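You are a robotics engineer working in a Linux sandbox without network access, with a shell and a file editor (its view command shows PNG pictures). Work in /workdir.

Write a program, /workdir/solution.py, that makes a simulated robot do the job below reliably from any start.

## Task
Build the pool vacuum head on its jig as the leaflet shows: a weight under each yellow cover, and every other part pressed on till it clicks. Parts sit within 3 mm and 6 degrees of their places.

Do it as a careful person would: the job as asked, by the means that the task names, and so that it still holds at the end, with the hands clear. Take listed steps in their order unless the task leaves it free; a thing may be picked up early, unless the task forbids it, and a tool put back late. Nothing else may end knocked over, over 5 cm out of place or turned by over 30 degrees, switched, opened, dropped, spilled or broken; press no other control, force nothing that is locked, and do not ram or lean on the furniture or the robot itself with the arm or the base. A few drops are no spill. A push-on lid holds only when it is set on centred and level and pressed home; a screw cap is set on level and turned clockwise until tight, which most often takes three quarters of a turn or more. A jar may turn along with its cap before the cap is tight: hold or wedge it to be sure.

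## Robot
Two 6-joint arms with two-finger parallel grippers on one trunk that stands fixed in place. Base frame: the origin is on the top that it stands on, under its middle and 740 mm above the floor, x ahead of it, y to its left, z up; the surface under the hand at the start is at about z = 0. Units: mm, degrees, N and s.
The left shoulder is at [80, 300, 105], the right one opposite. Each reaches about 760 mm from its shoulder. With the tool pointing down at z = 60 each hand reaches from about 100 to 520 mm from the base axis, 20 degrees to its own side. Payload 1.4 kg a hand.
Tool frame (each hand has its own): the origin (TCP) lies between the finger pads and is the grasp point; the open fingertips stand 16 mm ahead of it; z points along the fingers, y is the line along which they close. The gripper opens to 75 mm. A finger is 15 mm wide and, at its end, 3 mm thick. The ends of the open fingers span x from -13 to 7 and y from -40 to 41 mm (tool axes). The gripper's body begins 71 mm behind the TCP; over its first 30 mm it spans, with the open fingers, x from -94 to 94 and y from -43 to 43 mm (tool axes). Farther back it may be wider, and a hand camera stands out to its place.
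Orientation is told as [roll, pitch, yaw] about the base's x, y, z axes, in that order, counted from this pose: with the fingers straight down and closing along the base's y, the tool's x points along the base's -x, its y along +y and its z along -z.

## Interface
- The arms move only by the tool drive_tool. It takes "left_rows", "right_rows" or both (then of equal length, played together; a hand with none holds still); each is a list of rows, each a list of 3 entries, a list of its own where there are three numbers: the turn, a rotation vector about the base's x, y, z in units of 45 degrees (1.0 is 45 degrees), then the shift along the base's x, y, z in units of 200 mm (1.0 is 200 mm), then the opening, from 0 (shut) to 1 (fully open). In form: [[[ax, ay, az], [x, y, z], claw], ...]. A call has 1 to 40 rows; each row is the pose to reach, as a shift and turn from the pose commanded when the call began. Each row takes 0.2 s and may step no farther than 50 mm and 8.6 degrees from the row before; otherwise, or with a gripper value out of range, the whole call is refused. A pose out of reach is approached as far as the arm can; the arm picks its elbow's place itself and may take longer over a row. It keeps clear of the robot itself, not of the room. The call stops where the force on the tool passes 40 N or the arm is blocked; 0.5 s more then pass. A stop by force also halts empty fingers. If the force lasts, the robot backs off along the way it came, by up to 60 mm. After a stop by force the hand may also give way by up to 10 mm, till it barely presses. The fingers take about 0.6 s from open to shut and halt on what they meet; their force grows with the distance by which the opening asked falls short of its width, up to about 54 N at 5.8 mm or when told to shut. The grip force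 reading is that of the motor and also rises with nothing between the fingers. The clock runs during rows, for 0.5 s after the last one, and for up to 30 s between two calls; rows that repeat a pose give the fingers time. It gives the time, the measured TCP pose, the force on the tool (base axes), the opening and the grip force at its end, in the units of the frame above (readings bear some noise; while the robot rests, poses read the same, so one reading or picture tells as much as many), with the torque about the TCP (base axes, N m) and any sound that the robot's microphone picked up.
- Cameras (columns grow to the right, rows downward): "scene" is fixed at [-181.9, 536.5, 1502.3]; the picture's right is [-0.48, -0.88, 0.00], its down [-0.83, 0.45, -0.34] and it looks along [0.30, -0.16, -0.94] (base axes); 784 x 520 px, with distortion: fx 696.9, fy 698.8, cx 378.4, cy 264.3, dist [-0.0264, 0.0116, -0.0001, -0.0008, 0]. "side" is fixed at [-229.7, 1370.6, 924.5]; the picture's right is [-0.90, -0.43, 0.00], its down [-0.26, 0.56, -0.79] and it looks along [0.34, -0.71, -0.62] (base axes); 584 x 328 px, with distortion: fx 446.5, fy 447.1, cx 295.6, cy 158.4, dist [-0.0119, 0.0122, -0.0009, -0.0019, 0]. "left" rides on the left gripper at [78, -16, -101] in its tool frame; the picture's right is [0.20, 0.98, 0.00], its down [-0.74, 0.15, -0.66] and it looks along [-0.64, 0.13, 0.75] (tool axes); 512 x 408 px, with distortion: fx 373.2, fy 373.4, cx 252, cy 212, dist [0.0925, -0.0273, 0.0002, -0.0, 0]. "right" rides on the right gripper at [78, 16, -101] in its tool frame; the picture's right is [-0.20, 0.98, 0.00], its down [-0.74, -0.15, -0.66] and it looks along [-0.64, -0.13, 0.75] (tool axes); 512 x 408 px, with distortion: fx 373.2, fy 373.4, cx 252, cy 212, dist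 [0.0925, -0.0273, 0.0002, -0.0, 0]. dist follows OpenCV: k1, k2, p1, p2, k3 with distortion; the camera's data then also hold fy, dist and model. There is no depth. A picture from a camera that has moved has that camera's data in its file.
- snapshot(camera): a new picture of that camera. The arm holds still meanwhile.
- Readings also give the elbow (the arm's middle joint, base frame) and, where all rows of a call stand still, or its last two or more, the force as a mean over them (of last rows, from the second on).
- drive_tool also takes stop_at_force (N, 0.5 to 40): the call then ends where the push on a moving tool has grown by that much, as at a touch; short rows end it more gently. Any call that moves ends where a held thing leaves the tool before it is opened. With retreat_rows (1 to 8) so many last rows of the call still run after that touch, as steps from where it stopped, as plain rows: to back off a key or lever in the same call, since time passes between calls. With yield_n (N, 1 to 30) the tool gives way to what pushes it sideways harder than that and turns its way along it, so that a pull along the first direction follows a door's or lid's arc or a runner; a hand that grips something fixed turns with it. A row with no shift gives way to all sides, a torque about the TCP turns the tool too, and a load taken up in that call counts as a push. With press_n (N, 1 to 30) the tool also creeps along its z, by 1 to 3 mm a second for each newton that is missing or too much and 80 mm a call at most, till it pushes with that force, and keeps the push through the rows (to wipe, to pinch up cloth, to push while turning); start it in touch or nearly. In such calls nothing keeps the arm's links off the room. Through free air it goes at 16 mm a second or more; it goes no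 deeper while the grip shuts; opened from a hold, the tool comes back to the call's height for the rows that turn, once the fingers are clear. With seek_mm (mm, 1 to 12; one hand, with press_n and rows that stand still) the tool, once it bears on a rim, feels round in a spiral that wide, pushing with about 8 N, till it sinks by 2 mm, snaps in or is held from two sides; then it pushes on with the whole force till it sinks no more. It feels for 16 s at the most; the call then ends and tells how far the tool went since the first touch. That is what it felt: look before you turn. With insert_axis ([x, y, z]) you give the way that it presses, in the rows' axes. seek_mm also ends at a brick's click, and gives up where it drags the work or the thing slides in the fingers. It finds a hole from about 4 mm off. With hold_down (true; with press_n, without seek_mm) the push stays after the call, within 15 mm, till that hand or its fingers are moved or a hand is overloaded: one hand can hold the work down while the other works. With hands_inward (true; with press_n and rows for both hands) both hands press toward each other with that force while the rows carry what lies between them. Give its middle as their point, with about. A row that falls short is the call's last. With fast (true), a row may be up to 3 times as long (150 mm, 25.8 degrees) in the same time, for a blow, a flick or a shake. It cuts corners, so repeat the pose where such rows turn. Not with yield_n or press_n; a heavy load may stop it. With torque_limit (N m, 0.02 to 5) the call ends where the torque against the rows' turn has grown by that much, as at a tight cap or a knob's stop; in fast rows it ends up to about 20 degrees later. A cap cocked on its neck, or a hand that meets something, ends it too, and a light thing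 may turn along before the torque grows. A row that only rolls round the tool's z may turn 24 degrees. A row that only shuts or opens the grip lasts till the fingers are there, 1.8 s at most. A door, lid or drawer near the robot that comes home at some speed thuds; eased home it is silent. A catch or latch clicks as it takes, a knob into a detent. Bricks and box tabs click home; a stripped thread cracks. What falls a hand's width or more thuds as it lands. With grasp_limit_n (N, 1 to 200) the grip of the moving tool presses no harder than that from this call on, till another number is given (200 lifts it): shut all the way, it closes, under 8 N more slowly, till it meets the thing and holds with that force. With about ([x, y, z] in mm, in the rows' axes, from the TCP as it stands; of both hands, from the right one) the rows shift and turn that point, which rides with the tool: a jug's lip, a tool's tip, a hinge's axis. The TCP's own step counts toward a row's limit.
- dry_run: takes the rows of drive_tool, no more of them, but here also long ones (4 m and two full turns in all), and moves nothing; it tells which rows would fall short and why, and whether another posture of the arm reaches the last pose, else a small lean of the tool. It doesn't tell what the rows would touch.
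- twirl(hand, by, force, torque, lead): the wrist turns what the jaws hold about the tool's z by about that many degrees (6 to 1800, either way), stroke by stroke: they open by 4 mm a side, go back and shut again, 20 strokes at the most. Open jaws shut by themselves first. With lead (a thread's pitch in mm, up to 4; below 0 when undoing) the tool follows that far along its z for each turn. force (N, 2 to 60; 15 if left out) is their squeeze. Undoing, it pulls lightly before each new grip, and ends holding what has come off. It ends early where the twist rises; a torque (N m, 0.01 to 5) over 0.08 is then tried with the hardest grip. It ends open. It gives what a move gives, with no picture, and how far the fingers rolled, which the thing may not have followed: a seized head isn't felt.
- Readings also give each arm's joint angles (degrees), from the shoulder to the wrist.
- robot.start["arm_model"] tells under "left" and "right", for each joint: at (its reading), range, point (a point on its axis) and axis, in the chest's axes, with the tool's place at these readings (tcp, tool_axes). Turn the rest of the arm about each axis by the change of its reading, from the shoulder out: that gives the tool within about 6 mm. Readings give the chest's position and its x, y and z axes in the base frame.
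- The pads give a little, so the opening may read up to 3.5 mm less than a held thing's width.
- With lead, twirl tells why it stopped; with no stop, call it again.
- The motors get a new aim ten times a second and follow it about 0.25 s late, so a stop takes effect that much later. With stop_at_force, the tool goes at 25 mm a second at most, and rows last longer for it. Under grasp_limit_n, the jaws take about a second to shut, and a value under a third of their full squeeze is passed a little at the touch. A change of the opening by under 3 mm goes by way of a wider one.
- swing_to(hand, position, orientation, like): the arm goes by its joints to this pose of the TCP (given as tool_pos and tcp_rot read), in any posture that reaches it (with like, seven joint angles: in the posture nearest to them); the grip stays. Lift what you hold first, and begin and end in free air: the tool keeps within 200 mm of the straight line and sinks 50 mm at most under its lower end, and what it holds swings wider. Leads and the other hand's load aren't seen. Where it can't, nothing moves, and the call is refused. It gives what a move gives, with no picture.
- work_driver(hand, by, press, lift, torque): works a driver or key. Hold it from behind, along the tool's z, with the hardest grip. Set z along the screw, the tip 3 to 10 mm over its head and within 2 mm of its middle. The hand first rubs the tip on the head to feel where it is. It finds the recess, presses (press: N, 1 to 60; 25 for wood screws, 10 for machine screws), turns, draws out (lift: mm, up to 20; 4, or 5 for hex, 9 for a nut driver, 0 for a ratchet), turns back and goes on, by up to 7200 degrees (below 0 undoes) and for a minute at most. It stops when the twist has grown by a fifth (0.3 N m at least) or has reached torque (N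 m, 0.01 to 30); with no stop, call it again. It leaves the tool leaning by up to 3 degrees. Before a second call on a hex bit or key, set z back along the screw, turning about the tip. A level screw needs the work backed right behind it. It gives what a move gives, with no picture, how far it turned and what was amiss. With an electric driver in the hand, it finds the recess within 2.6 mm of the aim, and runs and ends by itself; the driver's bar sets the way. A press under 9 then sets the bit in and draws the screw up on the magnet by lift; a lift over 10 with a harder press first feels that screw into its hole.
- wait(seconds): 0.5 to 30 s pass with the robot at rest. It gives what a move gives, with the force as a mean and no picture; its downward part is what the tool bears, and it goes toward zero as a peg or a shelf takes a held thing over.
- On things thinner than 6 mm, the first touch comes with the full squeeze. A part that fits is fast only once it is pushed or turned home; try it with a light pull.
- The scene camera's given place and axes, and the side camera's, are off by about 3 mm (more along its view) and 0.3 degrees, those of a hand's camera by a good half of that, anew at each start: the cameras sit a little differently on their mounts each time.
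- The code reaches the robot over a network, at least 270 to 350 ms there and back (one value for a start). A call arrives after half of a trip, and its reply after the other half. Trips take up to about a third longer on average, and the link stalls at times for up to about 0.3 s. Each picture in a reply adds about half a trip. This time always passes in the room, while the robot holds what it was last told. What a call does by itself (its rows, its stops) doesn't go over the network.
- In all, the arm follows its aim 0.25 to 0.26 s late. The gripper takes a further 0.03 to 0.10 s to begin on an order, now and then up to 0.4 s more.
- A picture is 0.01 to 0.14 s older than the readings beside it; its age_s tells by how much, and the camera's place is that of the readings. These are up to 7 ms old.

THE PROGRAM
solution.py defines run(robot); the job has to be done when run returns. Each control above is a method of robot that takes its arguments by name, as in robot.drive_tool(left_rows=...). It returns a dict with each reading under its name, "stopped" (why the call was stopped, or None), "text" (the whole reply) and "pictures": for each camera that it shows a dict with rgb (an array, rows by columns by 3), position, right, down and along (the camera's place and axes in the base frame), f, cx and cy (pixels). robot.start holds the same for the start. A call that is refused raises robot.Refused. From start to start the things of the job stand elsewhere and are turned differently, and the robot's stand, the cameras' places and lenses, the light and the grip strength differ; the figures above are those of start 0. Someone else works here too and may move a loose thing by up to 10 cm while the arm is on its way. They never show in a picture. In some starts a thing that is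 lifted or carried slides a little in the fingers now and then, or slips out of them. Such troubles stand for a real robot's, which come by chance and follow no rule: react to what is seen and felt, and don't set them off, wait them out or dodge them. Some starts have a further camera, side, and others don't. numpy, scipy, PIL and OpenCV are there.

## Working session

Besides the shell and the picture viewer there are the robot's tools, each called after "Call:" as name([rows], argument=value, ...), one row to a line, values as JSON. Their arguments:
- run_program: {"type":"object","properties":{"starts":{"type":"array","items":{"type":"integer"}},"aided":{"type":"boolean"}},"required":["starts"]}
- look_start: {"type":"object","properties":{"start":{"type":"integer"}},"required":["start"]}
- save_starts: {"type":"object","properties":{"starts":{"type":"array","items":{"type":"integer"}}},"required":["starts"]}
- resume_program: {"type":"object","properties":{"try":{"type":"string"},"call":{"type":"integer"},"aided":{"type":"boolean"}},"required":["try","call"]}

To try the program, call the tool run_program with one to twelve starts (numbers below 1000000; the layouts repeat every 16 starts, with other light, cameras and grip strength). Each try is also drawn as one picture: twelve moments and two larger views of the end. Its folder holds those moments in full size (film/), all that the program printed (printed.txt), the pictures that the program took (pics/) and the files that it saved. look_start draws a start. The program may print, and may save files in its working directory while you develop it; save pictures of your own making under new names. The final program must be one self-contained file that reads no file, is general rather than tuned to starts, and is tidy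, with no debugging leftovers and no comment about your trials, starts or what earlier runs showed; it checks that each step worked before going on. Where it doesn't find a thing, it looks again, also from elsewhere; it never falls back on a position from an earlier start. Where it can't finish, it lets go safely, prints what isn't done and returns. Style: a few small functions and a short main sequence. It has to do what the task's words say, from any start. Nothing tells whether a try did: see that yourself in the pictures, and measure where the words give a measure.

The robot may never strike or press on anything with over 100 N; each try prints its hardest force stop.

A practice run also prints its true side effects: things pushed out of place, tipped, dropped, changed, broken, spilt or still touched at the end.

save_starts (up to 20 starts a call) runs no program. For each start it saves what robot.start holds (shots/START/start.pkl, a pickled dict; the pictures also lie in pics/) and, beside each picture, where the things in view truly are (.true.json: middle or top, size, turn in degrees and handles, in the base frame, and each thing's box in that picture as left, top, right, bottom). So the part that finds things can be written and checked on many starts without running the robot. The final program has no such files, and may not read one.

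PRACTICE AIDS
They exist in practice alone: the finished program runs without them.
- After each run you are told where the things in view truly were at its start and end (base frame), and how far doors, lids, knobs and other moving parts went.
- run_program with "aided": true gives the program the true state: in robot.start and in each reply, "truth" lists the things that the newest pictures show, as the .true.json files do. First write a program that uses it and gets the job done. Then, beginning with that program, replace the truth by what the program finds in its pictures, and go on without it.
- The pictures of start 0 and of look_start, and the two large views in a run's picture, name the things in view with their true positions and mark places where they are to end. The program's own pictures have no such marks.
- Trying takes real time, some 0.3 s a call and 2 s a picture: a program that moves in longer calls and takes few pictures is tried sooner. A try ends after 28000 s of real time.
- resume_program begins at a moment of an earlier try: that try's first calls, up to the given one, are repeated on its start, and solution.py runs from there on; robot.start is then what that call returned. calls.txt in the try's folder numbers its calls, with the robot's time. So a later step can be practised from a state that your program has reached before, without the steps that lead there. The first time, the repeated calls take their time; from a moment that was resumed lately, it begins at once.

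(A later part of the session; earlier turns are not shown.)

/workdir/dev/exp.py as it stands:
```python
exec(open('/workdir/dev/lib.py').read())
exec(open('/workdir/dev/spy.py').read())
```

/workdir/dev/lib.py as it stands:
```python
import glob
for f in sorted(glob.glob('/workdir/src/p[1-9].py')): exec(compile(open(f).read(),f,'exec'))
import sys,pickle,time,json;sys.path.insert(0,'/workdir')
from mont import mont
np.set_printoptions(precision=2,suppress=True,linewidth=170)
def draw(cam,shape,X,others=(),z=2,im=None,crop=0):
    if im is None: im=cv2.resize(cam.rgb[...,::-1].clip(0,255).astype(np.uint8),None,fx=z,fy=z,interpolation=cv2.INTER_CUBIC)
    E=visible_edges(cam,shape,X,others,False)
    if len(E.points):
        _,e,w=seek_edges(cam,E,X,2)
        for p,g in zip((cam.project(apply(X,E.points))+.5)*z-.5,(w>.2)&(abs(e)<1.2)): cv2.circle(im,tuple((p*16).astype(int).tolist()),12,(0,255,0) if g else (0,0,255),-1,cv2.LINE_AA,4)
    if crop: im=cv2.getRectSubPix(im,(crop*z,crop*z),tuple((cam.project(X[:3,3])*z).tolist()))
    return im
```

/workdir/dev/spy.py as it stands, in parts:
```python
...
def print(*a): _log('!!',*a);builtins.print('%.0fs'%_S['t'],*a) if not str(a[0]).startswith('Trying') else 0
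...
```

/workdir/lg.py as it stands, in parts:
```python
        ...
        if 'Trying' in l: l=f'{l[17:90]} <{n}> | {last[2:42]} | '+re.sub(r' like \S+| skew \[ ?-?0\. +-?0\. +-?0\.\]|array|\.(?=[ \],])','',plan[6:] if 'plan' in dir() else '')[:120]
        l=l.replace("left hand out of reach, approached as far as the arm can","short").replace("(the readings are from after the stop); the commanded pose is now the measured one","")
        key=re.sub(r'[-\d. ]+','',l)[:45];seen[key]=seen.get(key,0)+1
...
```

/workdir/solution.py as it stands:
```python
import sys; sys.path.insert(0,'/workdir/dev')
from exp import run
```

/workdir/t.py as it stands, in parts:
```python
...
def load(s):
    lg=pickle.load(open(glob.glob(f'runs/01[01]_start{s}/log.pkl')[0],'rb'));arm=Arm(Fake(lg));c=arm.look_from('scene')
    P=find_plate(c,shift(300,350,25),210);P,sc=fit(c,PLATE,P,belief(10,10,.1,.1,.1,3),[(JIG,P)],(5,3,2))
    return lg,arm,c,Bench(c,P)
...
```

```bash
cd /workdir; ls -t dev | head -20; ls runs/020*; cat runs/020*/solution.py | head -5; head -c 2500 t44.py; grep -h "short" runs/023_start45/out.txt | sed -E 's/left hand out of reach, approached as far as the arm can//' | cut -c1-200 | awk 'NR%2==1'; grep "plan wheel at \[1[01]\|picked wheel at \[1[01]" runs/023_start45/out.txt | cut -c1-150
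```

```text
res_extra.py
spy.py
h.py
__pycache__
res.py
res.txt
guard.py
exp.py
exp2.py
lib.py
ed.py
ba2.py
exp1.py
geo.py
eng.py
kin.py
ba.py
calls.txt
film
film.png
guard.pkl
pics
printed.txt
solution.py
import sys; sys.path.insert(0,'/workdir/dev')
from guard import run
exec(open('dev/h.py').read())
def room(q):
    fr=links(q);c=(inv(fr[0])@fr[-1]@[90,-16,-112,1])[...,:3];c[...,2]-=c[...,2].clip(-60,264);return norm((c-[0,10,0])*[1,.8,1],axis=-1)-58
for r in (120,128,135,147,160):
  for y in (0,-95):
    P=shift(60+r,300+y,34)@turn(y=np.arange(-32,25,4))@WHEEL.grips[0].pose;q=inverse(P)
    print(r,y,*['%d:%d/%d'%(p,a,b) for p,a,b in zip(np.arange(-32,25,4),room(q),leeway(q))])
  call 579 {'': "row 1 (row 1: the arm would meet the robot's body; short by 6.0 mm and 0.0 degrees)"} F [0.1, 1.7, 0.9] at [123.5, 400.6, 76.2]
  call 582 {'': "row 1 (row 1: the arm would meet the robot's body; short by 10.0 mm and 0.0 degrees)"} F [0.1, 1.0, 1.4] at [123.5, 400.5, 76.2]
  call 584 {'': "row 1 (row 1: the arm would meet the robot's body; short by 9.0 mm and 0.0 degrees)"} F [-0.2, 1.6, 0.7] at [123.5, 400.5, 76.1]
  call 591 {'': "row 1 (row 1: the arm would meet the robot's body; short by 6.0 mm and 0.0 degrees)"} F [0.3, 1.8, 0.8] at [120.7, 407.8, 76.3]
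!! Trying again: the arm falls short.
  call 600 {'': "row 1 (row 1: the arm would meet the robot's body; short by 10.0 mm and 0.0 degrees)"} F [-0.3, 0.9, 0.1] at [123.0, 396.7, 65.5]
  call 603 {'': "row 1 (row 1: the arm would meet the robot's body; short by 6.0 mm and 0.0 degrees)"} F [-0.5, -0.6, 0.3] at [123.0, 396.6, 65.4]
!! Trying again: the arm falls short.
  call 613 {'': "row 1 (row 1: the arm would meet the robot's body; short by 7.0 mm and 0.0 degrees)"} F [-0.5, 0.5, 0.4] at [120.5, 392.9, 63.3]
  call 615 {'': "row 1 (row 1: the arm would meet the robot's body; short by 9.0 mm and 0.0 degrees)"} F [-0.6, -0.1, 1.7] at [120.4, 392.9, 63.3]
  call 618 {'': "row 1 (row 1: the arm would meet the robot's body; short by 8.0 mm and 0.0 degrees)"} F [-0.3, 0.0, 0.5] at [120.4, 392.8, 63.3]
!! Trying again: the arm falls short.
  call 626 {'': "row 1 (row 1: the arm would meet the robot's body; short by 8.0 mm and 0.0 degrees)"} F [-1.2, 1.5, 1.6] at [126.7, 391.9, 67.2]
  call 629 {'': "row 1 (row 1: the arm would meet the robot's body; short by 7.0 mm and 0.0 degrees)"} F [-0.7, -0.3, 1.3] at [126.7, 391.8, 67.1]
!! Trying again: the arm falls short.
  call 638 {'': "row 1 (row 1: the arm would meet the robot's body; short by 10.0 mm and 0.0 degrees)"} F [-1.2, -0.2, 0.9] at [123.1, 401.9, 65.4]
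  call 641 {'': "row 1 (row 1: the arm would meet the robot's body; short by 11.0 mm and 1.0 degrees)"} F [-0.9, -0.8, 1.2] at [123.1, 401.8, 65.4]
!! Trying again: the arm falls short.
 plan wheel at [111. 387.  19.] like 0.54 cost 17 w 38 skew [0. 0. 0.] q [-74. -29. 148.  61.  90.  34.] stop (array([275.,  24.,  19.]), array([0., 0
 plan wheel at [111. 389.  19.] like 0.54 cost 18 w 38 skew [0. 0. 0.] q [-73. -29. 148.  61.  91.  36.] stop (array([275.,  24.,  19.]), array([0., 0
 plan wheel at [111. 390.  19.] like 0.54 cost 24 w 38 skew [0. 0. 0.] q [-85.  -3. 139.  65.  82.  23.] stop (array([275.,  24.,  19.]), array([0., 0
 plan wheel at [111. 389.  19.] like 0.54 cost 26 w 38 skew [0. 0. 0.] q [-55. -18. 143.  66. 105.  56.] stop (array([275.,  24.,  19.]), array([0., 0
 plan wheel at [110. 389.  18.] like 0.54 cost 29 w 38 skew [0. 0. 0.] q [-31. -13. 144.  74.  92. -99.] stop (array([275.,  24.,  19.]), array([0., 0
 plan wheel at [111. 388.  18.] like 0.54 cost 31 w 38 skew [0. 0. 0.] q [-31. -20. 146.  69. 119.  79.] stop (array([275.,  24.,  19.]), array([0., 0
 plan wheel at [110. 389.  19.] like 0.54 cost 31 w 38 skew [0. 0. 0.] q [-72.   3. 134.  70.  94.  44.] stop (array([275.,  24.,  19.]), array([0., 0
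 plan wheel at [110. 389.  19.] like 0.54 cost 31 w 14 skew [-18.  -6.   0.] q [-48.   1. 133.  71.  89. -31.] stop (array([328.,  75.,  19.]), array(
 picked wheel at [111. 389.  18.] like 0.54 cost 31 w 14 skew [-18.  -6.   0.] q [-48.   1. 133.  71.  89. -32.] stop (array([328.,  75.,  19.]), arra
```

```bash
cd /workdir; cat dev/guard.py; python - <<'E'
import pickle
D=pickle.load(open('runs/020_start0/guard.pkl','rb')) if __import__('os').path.exists('runs/020_start0/guard.pkl') else pickle.load(open(__import__('glob').glob('runs/020*/guard.pkl')[0],'rb'))
print(len(D));print(D[0]);print(D[5])
E
wc -l runs/020*/calls.txt
```

```text
exec(open('/workdir/dev/lib.py').read())
def run(robot):
    arm=Arm(robot);rng=np.random.default_rng(0);out=[]
    while len(out)<260:
        az=rng.uniform(-75,60);r=rng.uniform(120,190);spin=rng.uniform(-100,100);pitch=rng.uniform(-25,15);roll=rng.uniform(-10,10)
        T=BASE@turn(z=az)@shift(r,0,-105)@turn(y=pitch)@turn(x=roll)@turn(z=spin)@DOWN
        # come in from 80 mm farther out at a fixed height
        z=rng.uniform(18,110);P=np.array([shift(*(turn(z=az)[:3,0]*d+[0,0,z]))@T for d in np.arange(76,-41,-3)])
        q=inverse(P);ok=leeway(q)>1;n=np.argmin(np.r_[ok,False])
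        if n<25: continue
        P=P[:n];rows=[[(s[:3]/45).tolist(),(s[3:]/200).tolist(),.6] for s in arm.steps_to(P)]
        try: rep=robot.dry_run(left_rows=rows)
        except robot.Refused as e: print(e);continue
        out.append((P,{k:v for k,v in rep.items() if k!='pictures'}))
        if len(out)<3: print(rep['text'][:600])
    pickle.dump(out,open('guard.pkl','wb'))
260
(array([[[-2.05356156e-01,  9.01331392e-01,  3.81353603e-01,
          2.70944302e+02],
        [ 9.72215046e-01,  1.43135036e-01,  1.85230303e-01,
          3.40964554e+02],
        [ 1.12368825e-01,  4.08795894e-01, -9.05681602e-01,
          1.01973513e+02],
        [ 0.00000000e+00,  0.00000000e+00,  0.00000000e+00,
          1.00000000e+00]],

       [[-2.05356156e-01,  9.01331392e-01,  3.81353603e-01,
          2.67999319e+02],
        [ 9.72215046e-01,  1.43135036e-01,  1.85230303e-01,
          3.40392650e+02],
        [ 1.12368825e-01,  4.08795894e-01, -9.05681602e-01,
          1.01973513e+02],
        [ 0.00000000e+00,  0.00000000e+00,  0.00000000e+00,
          1.00000000e+00]],

       [[-2.05356156e-01,  9.01331392e-01,  3.81353603e-01,
          2.65054336e+02],
        [ 9.72215046e-01,  1.43135036e-01,  1.85230303e-01,
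          3.39820746e+02],
        [ 1.12368825e-01,  4.08795894e-01, -9.05681602e-01,
          1.01973513e+02],
        [ 0.00000000e+00,  0.00000000e+00,  0.00000000e+00,
          1.00000000e+00]],

       [[-2.05356156e-01,  9.01331392e-01,  3.81353603e-01,
          2.62109353e+02],
        [ 9.72215046e-01,  1.43135036e-01,  1.85230303e-01,
          3.39248842e+02],
        [ 1.12368825e-01,  4.08795894e-01, -9.05681602e-01,
          1.01973513e+02],
        [ 0.00000000e+00,  0.00000000e+00,  0.00000000e+00,
          1.00000000e+00]],

       [[-2.05356156e-01,  9.01331392e-01,  3.81353603e-01,
          2.59164370e+02],
        [ 9.72215046e-01,  1.43135036e-01,  1.85230303e-01,
          3.38676938e+02],
        [ 1.12368825e-01,  4.08795894e-01, -9.05681602e-01,
          1.01973513e+02],
        [ 0.00000000e+00,  0.00000000e+00,  0.00000000e+00,
          1.00000000e+00]],

       [[-2.05356156e-01,  9.01331392e-01,  3.81353603e-01,
          2.56219386e+02],
        [ 9.72215046e-01,  1.43135036e-01,  1.85230303e-01,
          3.38105033e+02],
        [ 1.12368825e-01,  4.08795894e-01, -9.05681602e-01,
          1.01973513e+02],
        [ 0.00000000e+00,  0.00000000e+00,  0.00000000e+00,
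          1.00000000e+00]],

       [[-2.05356156e-01,  9.01331392e-01,  3.81353603e-01,
          2.53274403e+02],
        [ 9.72215046e-01,  1.43135036e-01,  1.85230303e-01,
          3.37533129e+02],
        [ 1.12368825e-01,  4.08795894e-01, -9.05681602e-01,
          1.01973513e+02],
        [ 0.00000000e+00,  0.00000000e+00,  0.00000000e+00,
          1.00000000e+00]],

       [[-2.05356156e-01,  9.01331392e-01,  3.81353603e-01,
          2.50329420e+02],
        [ 9.72215046e-01,  1.43135036e-01,  1.85230303e-01,
          3.36961225e+02],
        [ 1.12368825e-01,  4.08795894e-01, -9.05681602e-01,
          1.01973513e+02],
        [ 0.00000000e+00,  0.00000000e+00,  0.00000000e+00,
          1.00000000e+00]],

       [[-2.05356156e-01,  9.01331392e-01,  3.81353603e-01,
          2.47384437e+02],
        [ 9.72215046e-01,  1.43135036e-01,  1.85230303e-01,
          3.36389321e+02],
        [ 1.12368825e-01,  4.08795894e-01, -9.05681602e-01,
          1.01973513e+02],
        [ 0.00000000e+00,  0.00000000e+00,  0.00000000e+00,
          1.00000000e+00]],

       [[-2.05356156e-01,  9.01331392e-01,  3.81353603e-01,
          2.44439454e+02],
        [ 9.72215046e-01,  1.43135036e-01,  1.85230303e-01,
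          3.35817417e+02],
        [ 1.12368825e-01,  4.08795894e-01, -9.05681602e-01,
          1.01973513e+02],
        [ 0.00000000e+00,  0.00000000e+00,  0.00000000e+00,
          1.00000000e+00]],

       [[-2.05356156e-01,  9.01331392e-01,  3.81353603e-01,
          2.41494471e+02],
        [ 9.72215046e-01,  1.43135036e-01,  1.85230303e-01,
          3.35245513e+02],
        [ 1.12368825e-01,  4.08795894e-01, -9.05681602e-01,
          1.01973513e+02],
        [ 0.00000000e+00,  0.00000000e+00,  0.00000000e+00,
          1.00000000e+00]],

       [[-2.05356156e-01,  9.01331392e-01,  3.81353603e-01,
          2.38549488e+02],
        [ 9.72215046e-01,  1.43135036e-01,  1.85230303e-01,
          3.34673609e+02],
        [ 1.12368825e-01,  4.08795894e-01, -9.05681602e-01,
          1.01973513e+02],
        [ 0.00000000e+00,  0.00000000e+00,  0.00000000e+00,
          1.00000000e+00]],

       [[-2.05356156e-01,  9.01331392e-01,  3.81353603e-01,
          2.35604505e+02],
        [ 9.72215046e-01,  1.43135036e-01,  1.85230303e-01,
          3.34101704e+02],
        [ 1.12368825e-01,  4.08795894e-01, -9.05681602e-01,
          1.01973513e+02],
        [ 0.00000000e+00,  0.00000000e+00,  0.00000000e+00,
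          1.00000000e+00]],

       [[-2.05356156e-01,  9.01331392e-01,  3.81353603e-01,
          2.32659521e+02],
        [ 9.72215046e-01,  1.43135036e-01,  1.85230303e-01,
          3.33529800e+02],
        [ 1.12368825e-01,  4.08795894e-01, -9.05681602e-01,
          1.01973513e+02],
        [ 0.00000000e+00,  0.00000000e+00,  0.00000000e+00,
          1.00000000e+00]],

       [[-2.05356156e-01,  9.01331392e-01,  3.81353603e-01,
          2.29714538e+02],
        [ 9.72215046e-01,  1.43135036e-01,  1.85230303e-01,
          3.32957896e+02],
        [ 1.12368825e-01,  4.08795894e-01, -9.05681602e-01,
          1.01973513e+02],
        [ 0.00000000e+00,  0.00000000e+00,  0.00000000e+00,
          1.00000000e+00]],

       [[-2.05356156e-01,  9.01331392e-01,  3.81353603e-01,
          2.26769555e+02],
        [ 9.72215046e-01,  1.43135036e-01,  1.85230303e-01,
          3.32385992e+02],
        [ 1.12368825e-01,  4.08795894e-01, -9.05681602e-01,
          1.01973513e+02],
        [ 0.00000000e+00,  0.00000000e+00,  0.00000000e+00,
          1.00000000e+00]],

       [[-2.05356156e-01,  9.01331392e-01,  3.81353603e-01,
          2.23824572e+02],
        [ 9.72215046e-01,  1.43135036e-01,  1.85230303e-01,
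          3.31814088e+02],
        [ 1.12368825e-01,  4.08795894e-01, -9.05681602e-01,
          1.01973513e+02],
        [ 0.00000000e+00,  0.00000000e+00,  0.00000000e+00,
          1.00000000e+00]],

       [[-2.05356156e-01,  9.01331392e-01,  3.81353603e-01,
          2.20879589e+02],
        [ 9.72215046e-01,  1.43135036e-01,  1.85230303e-01,
          3.31242184e+02],
        [ 1.12368825e-01,  4.08795894e-01, -9.05681602e-01,
          1.01973513e+02],
        [ 0.00000000e+00,  0.00000000e+00,  0.00000000e+00,
          1.00000000e+00]],

       [[-2.05356156e-01,  9.01331392e-01,  3.81353603e-01,
          2.17934606e+02],
        [ 9.72215046e-01,  1.43135036e-01,  1.85230303e-01,
          3.30670280e+02],
        [ 1.12368825e-01,  4.08795894e-01, -9.05681602e-01,
          1.01973513e+02],
        [ 0.00000000e+00,  0.00000000e+00,  0.00000000e+00,
          1.00000000e+00]],

       [[-2.05356156e-01,  9.01331392e-01,  3.81353603e-01,
          2.14989623e+02],
        [ 9.72215046e-01,  1.43135036e-01,  1.85230303e-01,
          3.30098375e+02],
        [ 1.12368825e-01,  4.08795894e-01, -9.05681602e-01,
          1.01973513e+02],
        [ 0.00000000e+00,  0.00000000e+00,  0.00000000e+00,
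          1.00000000e+00]],

       [[-2.05356156e-01,  9.01331392e-01,  3.81353603e-01,
          2.12044639e+02],
        [ 9.72215046e-01,  1.43135036e-01,  1.85230303e-01,
          3.29526471e+02],
        [ 1.12368825e-01,  4.08795894e-01, -9.05681602e-01,
          1.01973513e+02],
        [ 0.00000000e+00,  0.00000000e+00,  0.00000000e+00,
          1.00000000e+00]],

       [[-2.05356156e-01,  9.01331392e-01,  3.81353603e-01,
          2.09099656e+02],
        [ 9.72215046e-01,  1.43135036e-01,  1.85230303e-01,
          3.28954567e+02],
        [ 1.12368825e-01,  4.08795894e-01, -9.05681602e-01,
          1.01973513e+02],
        [ 0.00000000e+00,  0.00000000e+00,  0.00000000e+00,
          1.00000000e+00]],

       [[-2.05356156e-01,  9.01331392e-01,  3.81353603e-01,
          2.06154673e+02],
        [ 9.72215046e-01,  1.43135036e-01,  1.85230303e-01,
          3.28382663e+02],
        [ 1.12368825e-01,  4.08795894e-01, -9.05681602e-01,
          1.01973513e+02],
        [ 0.00000000e+00,  0.00000000e+00,  0.00000000e+00,
          1.00000000e+00]],

       [[-2.05356156e-01,  9.01331392e-01,  3.81353603e-01,
          2.03209690e+02],
        [ 9.72215046e-01,  1.43135036e-01,  1.85230303e-01,
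          3.27810759e+02],
        [ 1.12368825e-01,  4.08795894e-01, -9.05681602e-01,
          1.01973513e+02],
        [ 0.00000000e+00,  0.00000000e+00,  0.00000000e+00,
          1.00000000e+00]],

       [[-2.05356156e-01,  9.01331392e-01,  3.81353603e-01,
          2.00264707e+02],
        [ 9.72215046e-01,  1.43135036e-01,  1.85230303e-01,
          3.27238855e+02],
        [ 1.12368825e-01,  4.08795894e-01, -9.05681602e-01,
          1.01973513e+02],
        [ 0.00000000e+00,  0.00000000e+00,  0.00000000e+00,
          1.00000000e+00]],

       [[-2.05356156e-01,  9.01331392e-01,  3.81353603e-01,
          1.97319724e+02],
        [ 9.72215046e-01,  1.43135036e-01,  1.85230303e-01,
          3.26666951e+02],
        [ 1.12368825e-01,  4.08795894e-01, -9.05681602e-01,
          1.01973513e+02],
        [ 0.00000000e+00,  0.00000000e+00,  0.00000000e+00,
          1.00000000e+00]],

       [[-2.05356156e-01,  9.01331392e-01,  3.81353603e-01,
          1.94374741e+02],
        [ 9.72215046e-01,  1.43135036e-01,  1.85230303e-01,
          3.26095046e+02],
        [ 1.12368825e-01,  4.08795894e-01, -9.05681602e-01,
          1.01973513e+02],
        [ 0.00000000e+00,  0.00000000e+00,  0.00000000e+00,
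          1.00000000e+00]],

       [[-2.05356156e-01,  9.01331392e-01,  3.81353603e-01,
          1.91429758e+02],
        [ 9.72215046e-01,  1.43135036e-01,  1.85230303e-01,
          3.25523142e+02],
        [ 1.12368825e-01,  4.08795894e-01, -9.05681602e-01,
          1.01973513e+02],
        [ 0.00000000e+00,  0.00000000e+00,  0.00000000e+00,
          1.00000000e+00]],

       [[-2.05356156e-01,  9.01331392e-01,  3.81353603e-01,
          1.88484774e+02],
        [ 9.72215046e-01,  1.43135036e-01,  1.85230303e-01,
          3.24951238e+02],
        [ 1.12368825e-01,  4.08795894e-01, -9.05681602e-01,
          1.01973513e+02],
        [ 0.00000000e+00,  0.00000000e+00,  0.00000000e+00,
          1.00000000e+00]],

       [[-2.05356156e-01,  9.01331392e-01,  3.81353603e-01,
          1.85539791e+02],
        [ 9.72215046e-01,  1.43135036e-01,  1.85230303e-01,
          3.24379334e+02],
        [ 1.12368825e-01,  4.08795894e-01, -9.05681602e-01,
          1.01973513e+02],
        [ 0.00000000e+00,  0.00000000e+00,  0.00000000e+00,
          1.00000000e+00]],

       [[-2.05356156e-01,  9.01331392e-01,  3.81353603e-01,
          1.82594808e+02],
        [ 9.72215046e-01,  1.43135036e-01,  1.85230303e-01,
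          3.23807430e+02],
        [ 1.12368825e-01,  4.08795894e-01, -9.05681602e-01,
          1.01973513e+02],
        [ 0.00000000e+00,  0.00000000e+00,  0.00000000e+00,
          1.00000000e+00]],

       [[-2.05356156e-01,  9.01331392e-01,  3.81353603e-01,
          1.79649825e+02],
        [ 9.72215046e-01,  1.43135036e-01,  1.85230303e-01,
          3.23235526e+02],
        [ 1.12368825e-01,  4.08795894e-01, -9.05681602e-01,
          1.01973513e+02],
        [ 0.00000000e+00,  0.00000000e+00,  0.00000000e+00,
          1.00000000e+00]],

       [[-2.05356156e-01,  9.01331392e-01,  3.81353603e-01,
          1.76704842e+02],
        [ 9.72215046e-01,  1.43135036e-01,  1.85230303e-01,
          3.22663622e+02],
        [ 1.12368825e-01,  4.08795894e-01, -9.05681602e-01,
          1.01973513e+02],
        [ 0.00000000e+00,  0.00000000e+00,  0.00000000e+00,
          1.00000000e+00]],

       [[-2.05356156e-01,  9.01331392e-01,  3.81353603e-01,
          1.73759859e+02],
        [ 9.72215046e-01,  1.43135036e-01,  1.85230303e-01,
          3.22091717e+02],
        [ 1.12368825e-01,  4.08795894e-01, -9.05681602e-01,
          1.01973513e+02],
        [ 0.00000000e+00,  0.00000000e+00,  0.00000000e+00,
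          1.00000000e+00]],

       [[-2.05356156e-01,  9.01331392e-01,  3.81353603e-01,
          1.70814876e+02],
        [ 9.72215046e-01,  1.43135036e-01,  1.85230303e-01,
          3.21519813e+02],
        [ 1.12368825e-01,  4.08795894e-01, -9.05681602e-01,
          1.01973513e+02],
        [ 0.00000000e+00,  0.00000000e+00,  0.00000000e+00,
          1.00000000e+00]],

       [[-2.05356156e-01,  9.01331392e-01,  3.81353603e-01,
          1.67869892e+02],
        [ 9.72215046e-01,  1.43135036e-01,  1.85230303e-01,
          3.20947909e+02],
        [ 1.12368825e-01,  4.08795894e-01, -9.05681602e-01,
          1.01973513e+02],
        [ 0.00000000e+00,  0.00000000e+00,  0.00000000e+00,
          1.00000000e+00]],

       [[-2.05356156e-01,  9.01331392e-01,  3.81353603e-01,
          1.64924909e+02],
        [ 9.72215046e-01,  1.43135036e-01,  1.85230303e-01,
          3.20376005e+02],
        [ 1.12368825e-01,  4.08795894e-01, -9.05681602e-01,
          1.01973513e+02],
        [ 0.00000000e+00,  0.00000000e+00,  0.00000000e+00,
          1.00000000e+00]],

       [[-2.05356156e-01,  9.01331392e-01,  3.81353603e-01,
          1.61979926e+02],
        [ 9.72215046e-01,  1.43135036e-01,  1.85230303e-01,
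          3.19804101e+02],
        [ 1.12368825e-01,  4.08795894e-01, -9.05681602e-01,
          1.01973513e+02],
        [ 0.00000000e+00,  0.00000000e+00,  0.00000000e+00,
          1.00000000e+00]],

       [[-2.05356156e-01,  9.01331392e-01,  3.81353603e-01,
          1.59034943e+02],
        [ 9.72215046e-01,  1.43135036e-01,  1.85230303e-01,
          3.19232197e+02],
        [ 1.12368825e-01,  4.08795894e-01, -9.05681602e-01,
          1.01973513e+02],
        [ 0.00000000e+00,  0.00000000e+00,  0.00000000e+00,
          1.00000000e+00]]]), {'stopped': None, 'text': "left hand would fall short: row 29, 30, 31, 32, 33, 34, 35, 36, 37, 38, 39 (row 29: the arm would meet the robot's body; short by 6.0 mm and 0.0 degrees; no clear posture reaches the last pose from here)", 'left hand would fall short': "row 29, 30, 31, 32, 33, 34, 35, 36, 37, 38, 39 (row 29: the arm would meet the robot's body; short by 6.0 mm and 0.0 degrees; no clear posture reaches the last pose from here)"})
(array([[[-5.71813839e-01,  8.17662426e-01, -6.67614431e-02,
          2.72370864e+02],
        [ 8.19900483e-01,  5.72373650e-01, -1.23127178e-02,
          3.68758951e+02],
        [ 2.81448442e-02, -6.17783219e-02, -9.97692992e-01,
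          4.65422526e+01],
        [ 0.00000000e+00,  0.00000000e+00,  0.00000000e+00,
          1.00000000e+00]],

       [[-5.71813839e-01,  8.17662426e-01, -6.67614431e-02,
          2.69516730e+02],
        [ 8.19900483e-01,  5.72373650e-01, -1.23127178e-02,
          3.67834873e+02],
        [ 2.81448442e-02, -6.17783219e-02, -9.97692992e-01,
          4.65422526e+01],
        [ 0.00000000e+00,  0.00000000e+00,  0.00000000e+00,
          1.00000000e+00]],

       [[-5.71813839e-01,  8.17662426e-01, -6.67614431e-02,
          2.66662596e+02],
        [ 8.19900483e-01,  5.72373650e-01, -1.23127178e-02,
          3.66910795e+02],
        [ 2.81448442e-02, -6.17783219e-02, -9.97692992e-01,
          4.65422526e+01],
        [ 0.00000000e+00,  0.00000000e+00,  0.00000000e+00,
          1.00000000e+00]],

       [[-5.71813839e-01,  8.17662426e-01, -6.67614431e-02,
          2.63808463e+02],
        [ 8.19900483e-01,  5.72373650e-01, -1.23127178e-02,
          3.65986717e+02],
        [ 2.81448442e-02, -6.17783219e-02, -9.97692992e-01,
          4.65422526e+01],
        [ 0.00000000e+00,  0.00000000e+00,  0.00000000e+00,
          1.00000000e+00]],

       [[-5.71813839e-01,  8.17662426e-01, -6.67614431e-02,
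          2.60954329e+02],
        [ 8.19900483e-01,  5.72373650e-01, -1.23127178e-02,
          3.65062639e+02],
        [ 2.81448442e-02, -6.17783219e-02, -9.97692992e-01,
          4.65422526e+01],
        [ 0.00000000e+00,  0.00000000e+00,  0.00000000e+00,
          1.00000000e+00]],

       [[-5.71813839e-01,  8.17662426e-01, -6.67614431e-02,
          2.58100195e+02],
        [ 8.19900483e-01,  5.72373650e-01, -1.23127178e-02,
          3.64138561e+02],
        [ 2.81448442e-02, -6.17783219e-02, -9.97692992e-01,
          4.65422526e+01],
        [ 0.00000000e+00,  0.00000000e+00,  0.00000000e+00,
          1.00000000e+00]],

       [[-5.71813839e-01,  8.17662426e-01, -6.67614431e-02,
          2.55246061e+02],
        [ 8.19900483e-01,  5.72373650e-01, -1.23127178e-02,
          3.63214483e+02],
        [ 2.81448442e-02, -6.17783219e-02, -9.97692992e-01,
          4.65422526e+01],
        [ 0.00000000e+00,  0.00000000e+00,  0.00000000e+00,
          1.00000000e+00]],

       [[-5.71813839e-01,  8.17662426e-01, -6.67614431e-02,
          2.52391927e+02],
        [ 8.19900483e-01,  5.72373650e-01, -1.23127178e-02,
          3.62290405e+02],
        [ 2.81448442e-02, -6.17783219e-02, -9.97692992e-01,
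          4.65422526e+01],
        [ 0.00000000e+00,  0.00000000e+00,  0.00000000e+00,
          1.00000000e+00]],

       [[-5.71813839e-01,  8.17662426e-01, -6.67614431e-02,
          2.49537794e+02],
        [ 8.19900483e-01,  5.72373650e-01, -1.23127178e-02,
          3.61366327e+02],
        [ 2.81448442e-02, -6.17783219e-02, -9.97692992e-01,
          4.65422526e+01],
        [ 0.00000000e+00,  0.00000000e+00,  0.00000000e+00,
          1.00000000e+00]],

       [[-5.71813839e-01,  8.17662426e-01, -6.67614431e-02,
          2.46683660e+02],
        [ 8.19900483e-01,  5.72373650e-01, -1.23127178e-02,
          3.60442249e+02],
        [ 2.81448442e-02, -6.17783219e-02, -9.97692992e-01,
          4.65422526e+01],
        [ 0.00000000e+00,  0.00000000e+00,  0.00000000e+00,
          1.00000000e+00]],

       [[-5.71813839e-01,  8.17662426e-01, -6.67614431e-02,
          2.43829526e+02],
        [ 8.19900483e-01,  5.72373650e-01, -1.23127178e-02,
          3.59518171e+02],
        [ 2.81448442e-02, -6.17783219e-02, -9.97692992e-01,
          4.65422526e+01],
        [ 0.00000000e+00,  0.00000000e+00,  0.00000000e+00,
          1.00000000e+00]],

       [[-5.71813839e-01,  8.17662426e-01, -6.67614431e-02,
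          2.40975392e+02],
        [ 8.19900483e-01,  5.72373650e-01, -1.23127178e-02,
          3.58594093e+02],
        [ 2.81448442e-02, -6.17783219e-02, -9.97692992e-01,
          4.65422526e+01],
        [ 0.00000000e+00,  0.00000000e+00,  0.00000000e+00,
          1.00000000e+00]],

       [[-5.71813839e-01,  8.17662426e-01, -6.67614431e-02,
          2.38121258e+02],
        [ 8.19900483e-01,  5.72373650e-01, -1.23127178e-02,
          3.57670015e+02],
        [ 2.81448442e-02, -6.17783219e-02, -9.97692992e-01,
          4.65422526e+01],
        [ 0.00000000e+00,  0.00000000e+00,  0.00000000e+00,
          1.00000000e+00]],

       [[-5.71813839e-01,  8.17662426e-01, -6.67614431e-02,
          2.35267125e+02],
        [ 8.19900483e-01,  5.72373650e-01, -1.23127178e-02,
          3.56745937e+02],
        [ 2.81448442e-02, -6.17783219e-02, -9.97692992e-01,
          4.65422526e+01],
        [ 0.00000000e+00,  0.00000000e+00,  0.00000000e+00,
          1.00000000e+00]],

       [[-5.71813839e-01,  8.17662426e-01, -6.67614431e-02,
          2.32412991e+02],
        [ 8.19900483e-01,  5.72373650e-01, -1.23127178e-02,
          3.55821859e+02],
        [ 2.81448442e-02, -6.17783219e-02, -9.97692992e-01,
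          4.65422526e+01],
        [ 0.00000000e+00,  0.00000000e+00,  0.00000000e+00,
          1.00000000e+00]],

       [[-5.71813839e-01,  8.17662426e-01, -6.67614431e-02,
          2.29558857e+02],
        [ 8.19900483e-01,  5.72373650e-01, -1.23127178e-02,
          3.54897781e+02],
        [ 2.81448442e-02, -6.17783219e-02, -9.97692992e-01,
          4.65422526e+01],
        [ 0.00000000e+00,  0.00000000e+00,  0.00000000e+00,
          1.00000000e+00]],

       [[-5.71813839e-01,  8.17662426e-01, -6.67614431e-02,
          2.26704723e+02],
        [ 8.19900483e-01,  5.72373650e-01, -1.23127178e-02,
          3.53973703e+02],
        [ 2.81448442e-02, -6.17783219e-02, -9.97692992e-01,
          4.65422526e+01],
        [ 0.00000000e+00,  0.00000000e+00,  0.00000000e+00,
          1.00000000e+00]],

       [[-5.71813839e-01,  8.17662426e-01, -6.67614431e-02,
          2.23850589e+02],
        [ 8.19900483e-01,  5.72373650e-01, -1.23127178e-02,
          3.53049625e+02],
        [ 2.81448442e-02, -6.17783219e-02, -9.97692992e-01,
          4.65422526e+01],
        [ 0.00000000e+00,  0.00000000e+00,  0.00000000e+00,
          1.00000000e+00]],

       [[-5.71813839e-01,  8.17662426e-01, -6.67614431e-02,
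          2.20996455e+02],
        [ 8.19900483e-01,  5.72373650e-01, -1.23127178e-02,
          3.52125547e+02],
        [ 2.81448442e-02, -6.17783219e-02, -9.97692992e-01,
          4.65422526e+01],
        [ 0.00000000e+00,  0.00000000e+00,  0.00000000e+00,
          1.00000000e+00]],

       [[-5.71813839e-01,  8.17662426e-01, -6.67614431e-02,
          2.18142322e+02],
        [ 8.19900483e-01,  5.72373650e-01, -1.23127178e-02,
          3.51201469e+02],
        [ 2.81448442e-02, -6.17783219e-02, -9.97692992e-01,
          4.65422526e+01],
        [ 0.00000000e+00,  0.00000000e+00,  0.00000000e+00,
          1.00000000e+00]],

       [[-5.71813839e-01,  8.17662426e-01, -6.67614431e-02,
          2.15288188e+02],
        [ 8.19900483e-01,  5.72373650e-01, -1.23127178e-02,
          3.50277391e+02],
        [ 2.81448442e-02, -6.17783219e-02, -9.97692992e-01,
          4.65422526e+01],
        [ 0.00000000e+00,  0.00000000e+00,  0.00000000e+00,
          1.00000000e+00]],

       [[-5.71813839e-01,  8.17662426e-01, -6.67614431e-02,
          2.12434054e+02],
        [ 8.19900483e-01,  5.72373650e-01, -1.23127178e-02,
          3.49353313e+02],
        [ 2.81448442e-02, -6.17783219e-02, -9.97692992e-01,
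          4.65422526e+01],
        [ 0.00000000e+00,  0.00000000e+00,  0.00000000e+00,
          1.00000000e+00]],

       [[-5.71813839e-01,  8.17662426e-01, -6.67614431e-02,
          2.09579920e+02],
        [ 8.19900483e-01,  5.72373650e-01, -1.23127178e-02,
          3.48429235e+02],
        [ 2.81448442e-02, -6.17783219e-02, -9.97692992e-01,
          4.65422526e+01],
        [ 0.00000000e+00,  0.00000000e+00,  0.00000000e+00,
          1.00000000e+00]],

       [[-5.71813839e-01,  8.17662426e-01, -6.67614431e-02,
          2.06725786e+02],
        [ 8.19900483e-01,  5.72373650e-01, -1.23127178e-02,
          3.47505157e+02],
        [ 2.81448442e-02, -6.17783219e-02, -9.97692992e-01,
          4.65422526e+01],
        [ 0.00000000e+00,  0.00000000e+00,  0.00000000e+00,
          1.00000000e+00]],

       [[-5.71813839e-01,  8.17662426e-01, -6.67614431e-02,
          2.03871653e+02],
        [ 8.19900483e-01,  5.72373650e-01, -1.23127178e-02,
          3.46581079e+02],
        [ 2.81448442e-02, -6.17783219e-02, -9.97692992e-01,
          4.65422526e+01],
        [ 0.00000000e+00,  0.00000000e+00,  0.00000000e+00,
          1.00000000e+00]],

       [[-5.71813839e-01,  8.17662426e-01, -6.67614431e-02,
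          2.01017519e+02],
        [ 8.19900483e-01,  5.72373650e-01, -1.23127178e-02,
          3.45657001e+02],
        [ 2.81448442e-02, -6.17783219e-02, -9.97692992e-01,
          4.65422526e+01],
        [ 0.00000000e+00,  0.00000000e+00,  0.00000000e+00,
          1.00000000e+00]],

       [[-5.71813839e-01,  8.17662426e-01, -6.67614431e-02,
          1.98163385e+02],
        [ 8.19900483e-01,  5.72373650e-01, -1.23127178e-02,
          3.44732923e+02],
        [ 2.81448442e-02, -6.17783219e-02, -9.97692992e-01,
          4.65422526e+01],
        [ 0.00000000e+00,  0.00000000e+00,  0.00000000e+00,
          1.00000000e+00]],

       [[-5.71813839e-01,  8.17662426e-01, -6.67614431e-02,
          1.95309251e+02],
        [ 8.19900483e-01,  5.72373650e-01, -1.23127178e-02,
          3.43808845e+02],
        [ 2.81448442e-02, -6.17783219e-02, -9.97692992e-01,
          4.65422526e+01],
        [ 0.00000000e+00,  0.00000000e+00,  0.00000000e+00,
          1.00000000e+00]],

       [[-5.71813839e-01,  8.17662426e-01, -6.67614431e-02,
          1.92455117e+02],
        [ 8.19900483e-01,  5.72373650e-01, -1.23127178e-02,
          3.42884767e+02],
        [ 2.81448442e-02, -6.17783219e-02, -9.97692992e-01,
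          4.65422526e+01],
        [ 0.00000000e+00,  0.00000000e+00,  0.00000000e+00,
          1.00000000e+00]],

       [[-5.71813839e-01,  8.17662426e-01, -6.67614431e-02,
          1.89600984e+02],
        [ 8.19900483e-01,  5.72373650e-01, -1.23127178e-02,
          3.41960689e+02],
        [ 2.81448442e-02, -6.17783219e-02, -9.97692992e-01,
          4.65422526e+01],
        [ 0.00000000e+00,  0.00000000e+00,  0.00000000e+00,
          1.00000000e+00]],

       [[-5.71813839e-01,  8.17662426e-01, -6.67614431e-02,
          1.86746850e+02],
        [ 8.19900483e-01,  5.72373650e-01, -1.23127178e-02,
          3.41036611e+02],
        [ 2.81448442e-02, -6.17783219e-02, -9.97692992e-01,
          4.65422526e+01],
        [ 0.00000000e+00,  0.00000000e+00,  0.00000000e+00,
          1.00000000e+00]],

       [[-5.71813839e-01,  8.17662426e-01, -6.67614431e-02,
          1.83892716e+02],
        [ 8.19900483e-01,  5.72373650e-01, -1.23127178e-02,
          3.40112532e+02],
        [ 2.81448442e-02, -6.17783219e-02, -9.97692992e-01,
          4.65422526e+01],
        [ 0.00000000e+00,  0.00000000e+00,  0.00000000e+00,
          1.00000000e+00]],

       [[-5.71813839e-01,  8.17662426e-01, -6.67614431e-02,
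          1.81038582e+02],
        [ 8.19900483e-01,  5.72373650e-01, -1.23127178e-02,
          3.39188454e+02],
        [ 2.81448442e-02, -6.17783219e-02, -9.97692992e-01,
          4.65422526e+01],
        [ 0.00000000e+00,  0.00000000e+00,  0.00000000e+00,
          1.00000000e+00]],

       [[-5.71813839e-01,  8.17662426e-01, -6.67614431e-02,
          1.78184448e+02],
        [ 8.19900483e-01,  5.72373650e-01, -1.23127178e-02,
          3.38264376e+02],
        [ 2.81448442e-02, -6.17783219e-02, -9.97692992e-01,
          4.65422526e+01],
        [ 0.00000000e+00,  0.00000000e+00,  0.00000000e+00,
          1.00000000e+00]],

       [[-5.71813839e-01,  8.17662426e-01, -6.67614431e-02,
          1.75330314e+02],
        [ 8.19900483e-01,  5.72373650e-01, -1.23127178e-02,
          3.37340298e+02],
        [ 2.81448442e-02, -6.17783219e-02, -9.97692992e-01,
          4.65422526e+01],
        [ 0.00000000e+00,  0.00000000e+00,  0.00000000e+00,
          1.00000000e+00]],

       [[-5.71813839e-01,  8.17662426e-01, -6.67614431e-02,
          1.72476181e+02],
        [ 8.19900483e-01,  5.72373650e-01, -1.23127178e-02,
          3.36416220e+02],
        [ 2.81448442e-02, -6.17783219e-02, -9.97692992e-01,
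          4.65422526e+01],
        [ 0.00000000e+00,  0.00000000e+00,  0.00000000e+00,
          1.00000000e+00]],

       [[-5.71813839e-01,  8.17662426e-01, -6.67614431e-02,
          1.69622047e+02],
        [ 8.19900483e-01,  5.72373650e-01, -1.23127178e-02,
          3.35492142e+02],
        [ 2.81448442e-02, -6.17783219e-02, -9.97692992e-01,
          4.65422526e+01],
        [ 0.00000000e+00,  0.00000000e+00,  0.00000000e+00,
          1.00000000e+00]],

       [[-5.71813839e-01,  8.17662426e-01, -6.67614431e-02,
          1.66767913e+02],
        [ 8.19900483e-01,  5.72373650e-01, -1.23127178e-02,
          3.34568064e+02],
        [ 2.81448442e-02, -6.17783219e-02, -9.97692992e-01,
          4.65422526e+01],
        [ 0.00000000e+00,  0.00000000e+00,  0.00000000e+00,
          1.00000000e+00]],

       [[-5.71813839e-01,  8.17662426e-01, -6.67614431e-02,
          1.63913779e+02],
        [ 8.19900483e-01,  5.72373650e-01, -1.23127178e-02,
          3.33643986e+02],
        [ 2.81448442e-02, -6.17783219e-02, -9.97692992e-01,
          4.65422526e+01],
        [ 0.00000000e+00,  0.00000000e+00,  0.00000000e+00,
          1.00000000e+00]]]), {'stopped': None, 'text': "left hand would fall short: row 35, 36, 37, 38, 39 (row 35: the arm would meet the robot's body; short by 3.0 mm and 0.0 degrees; no clear posture reaches the last pose from here; it does with the tool turned by [-9.0, 12.0, 0.0] degrees about the base axes)", 'left hand would fall short': "row 35, 36, 37, 38, 39 (row 35: the arm would meet the robot's body; short by 3.0 mm and 0.0 degrees; no clear posture reaches the last pose from here; it does with the tool turned by [-9.0, 12.0, 0.0] degrees about the base axes)"})
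260 runs/020_start41/calls.txt
```

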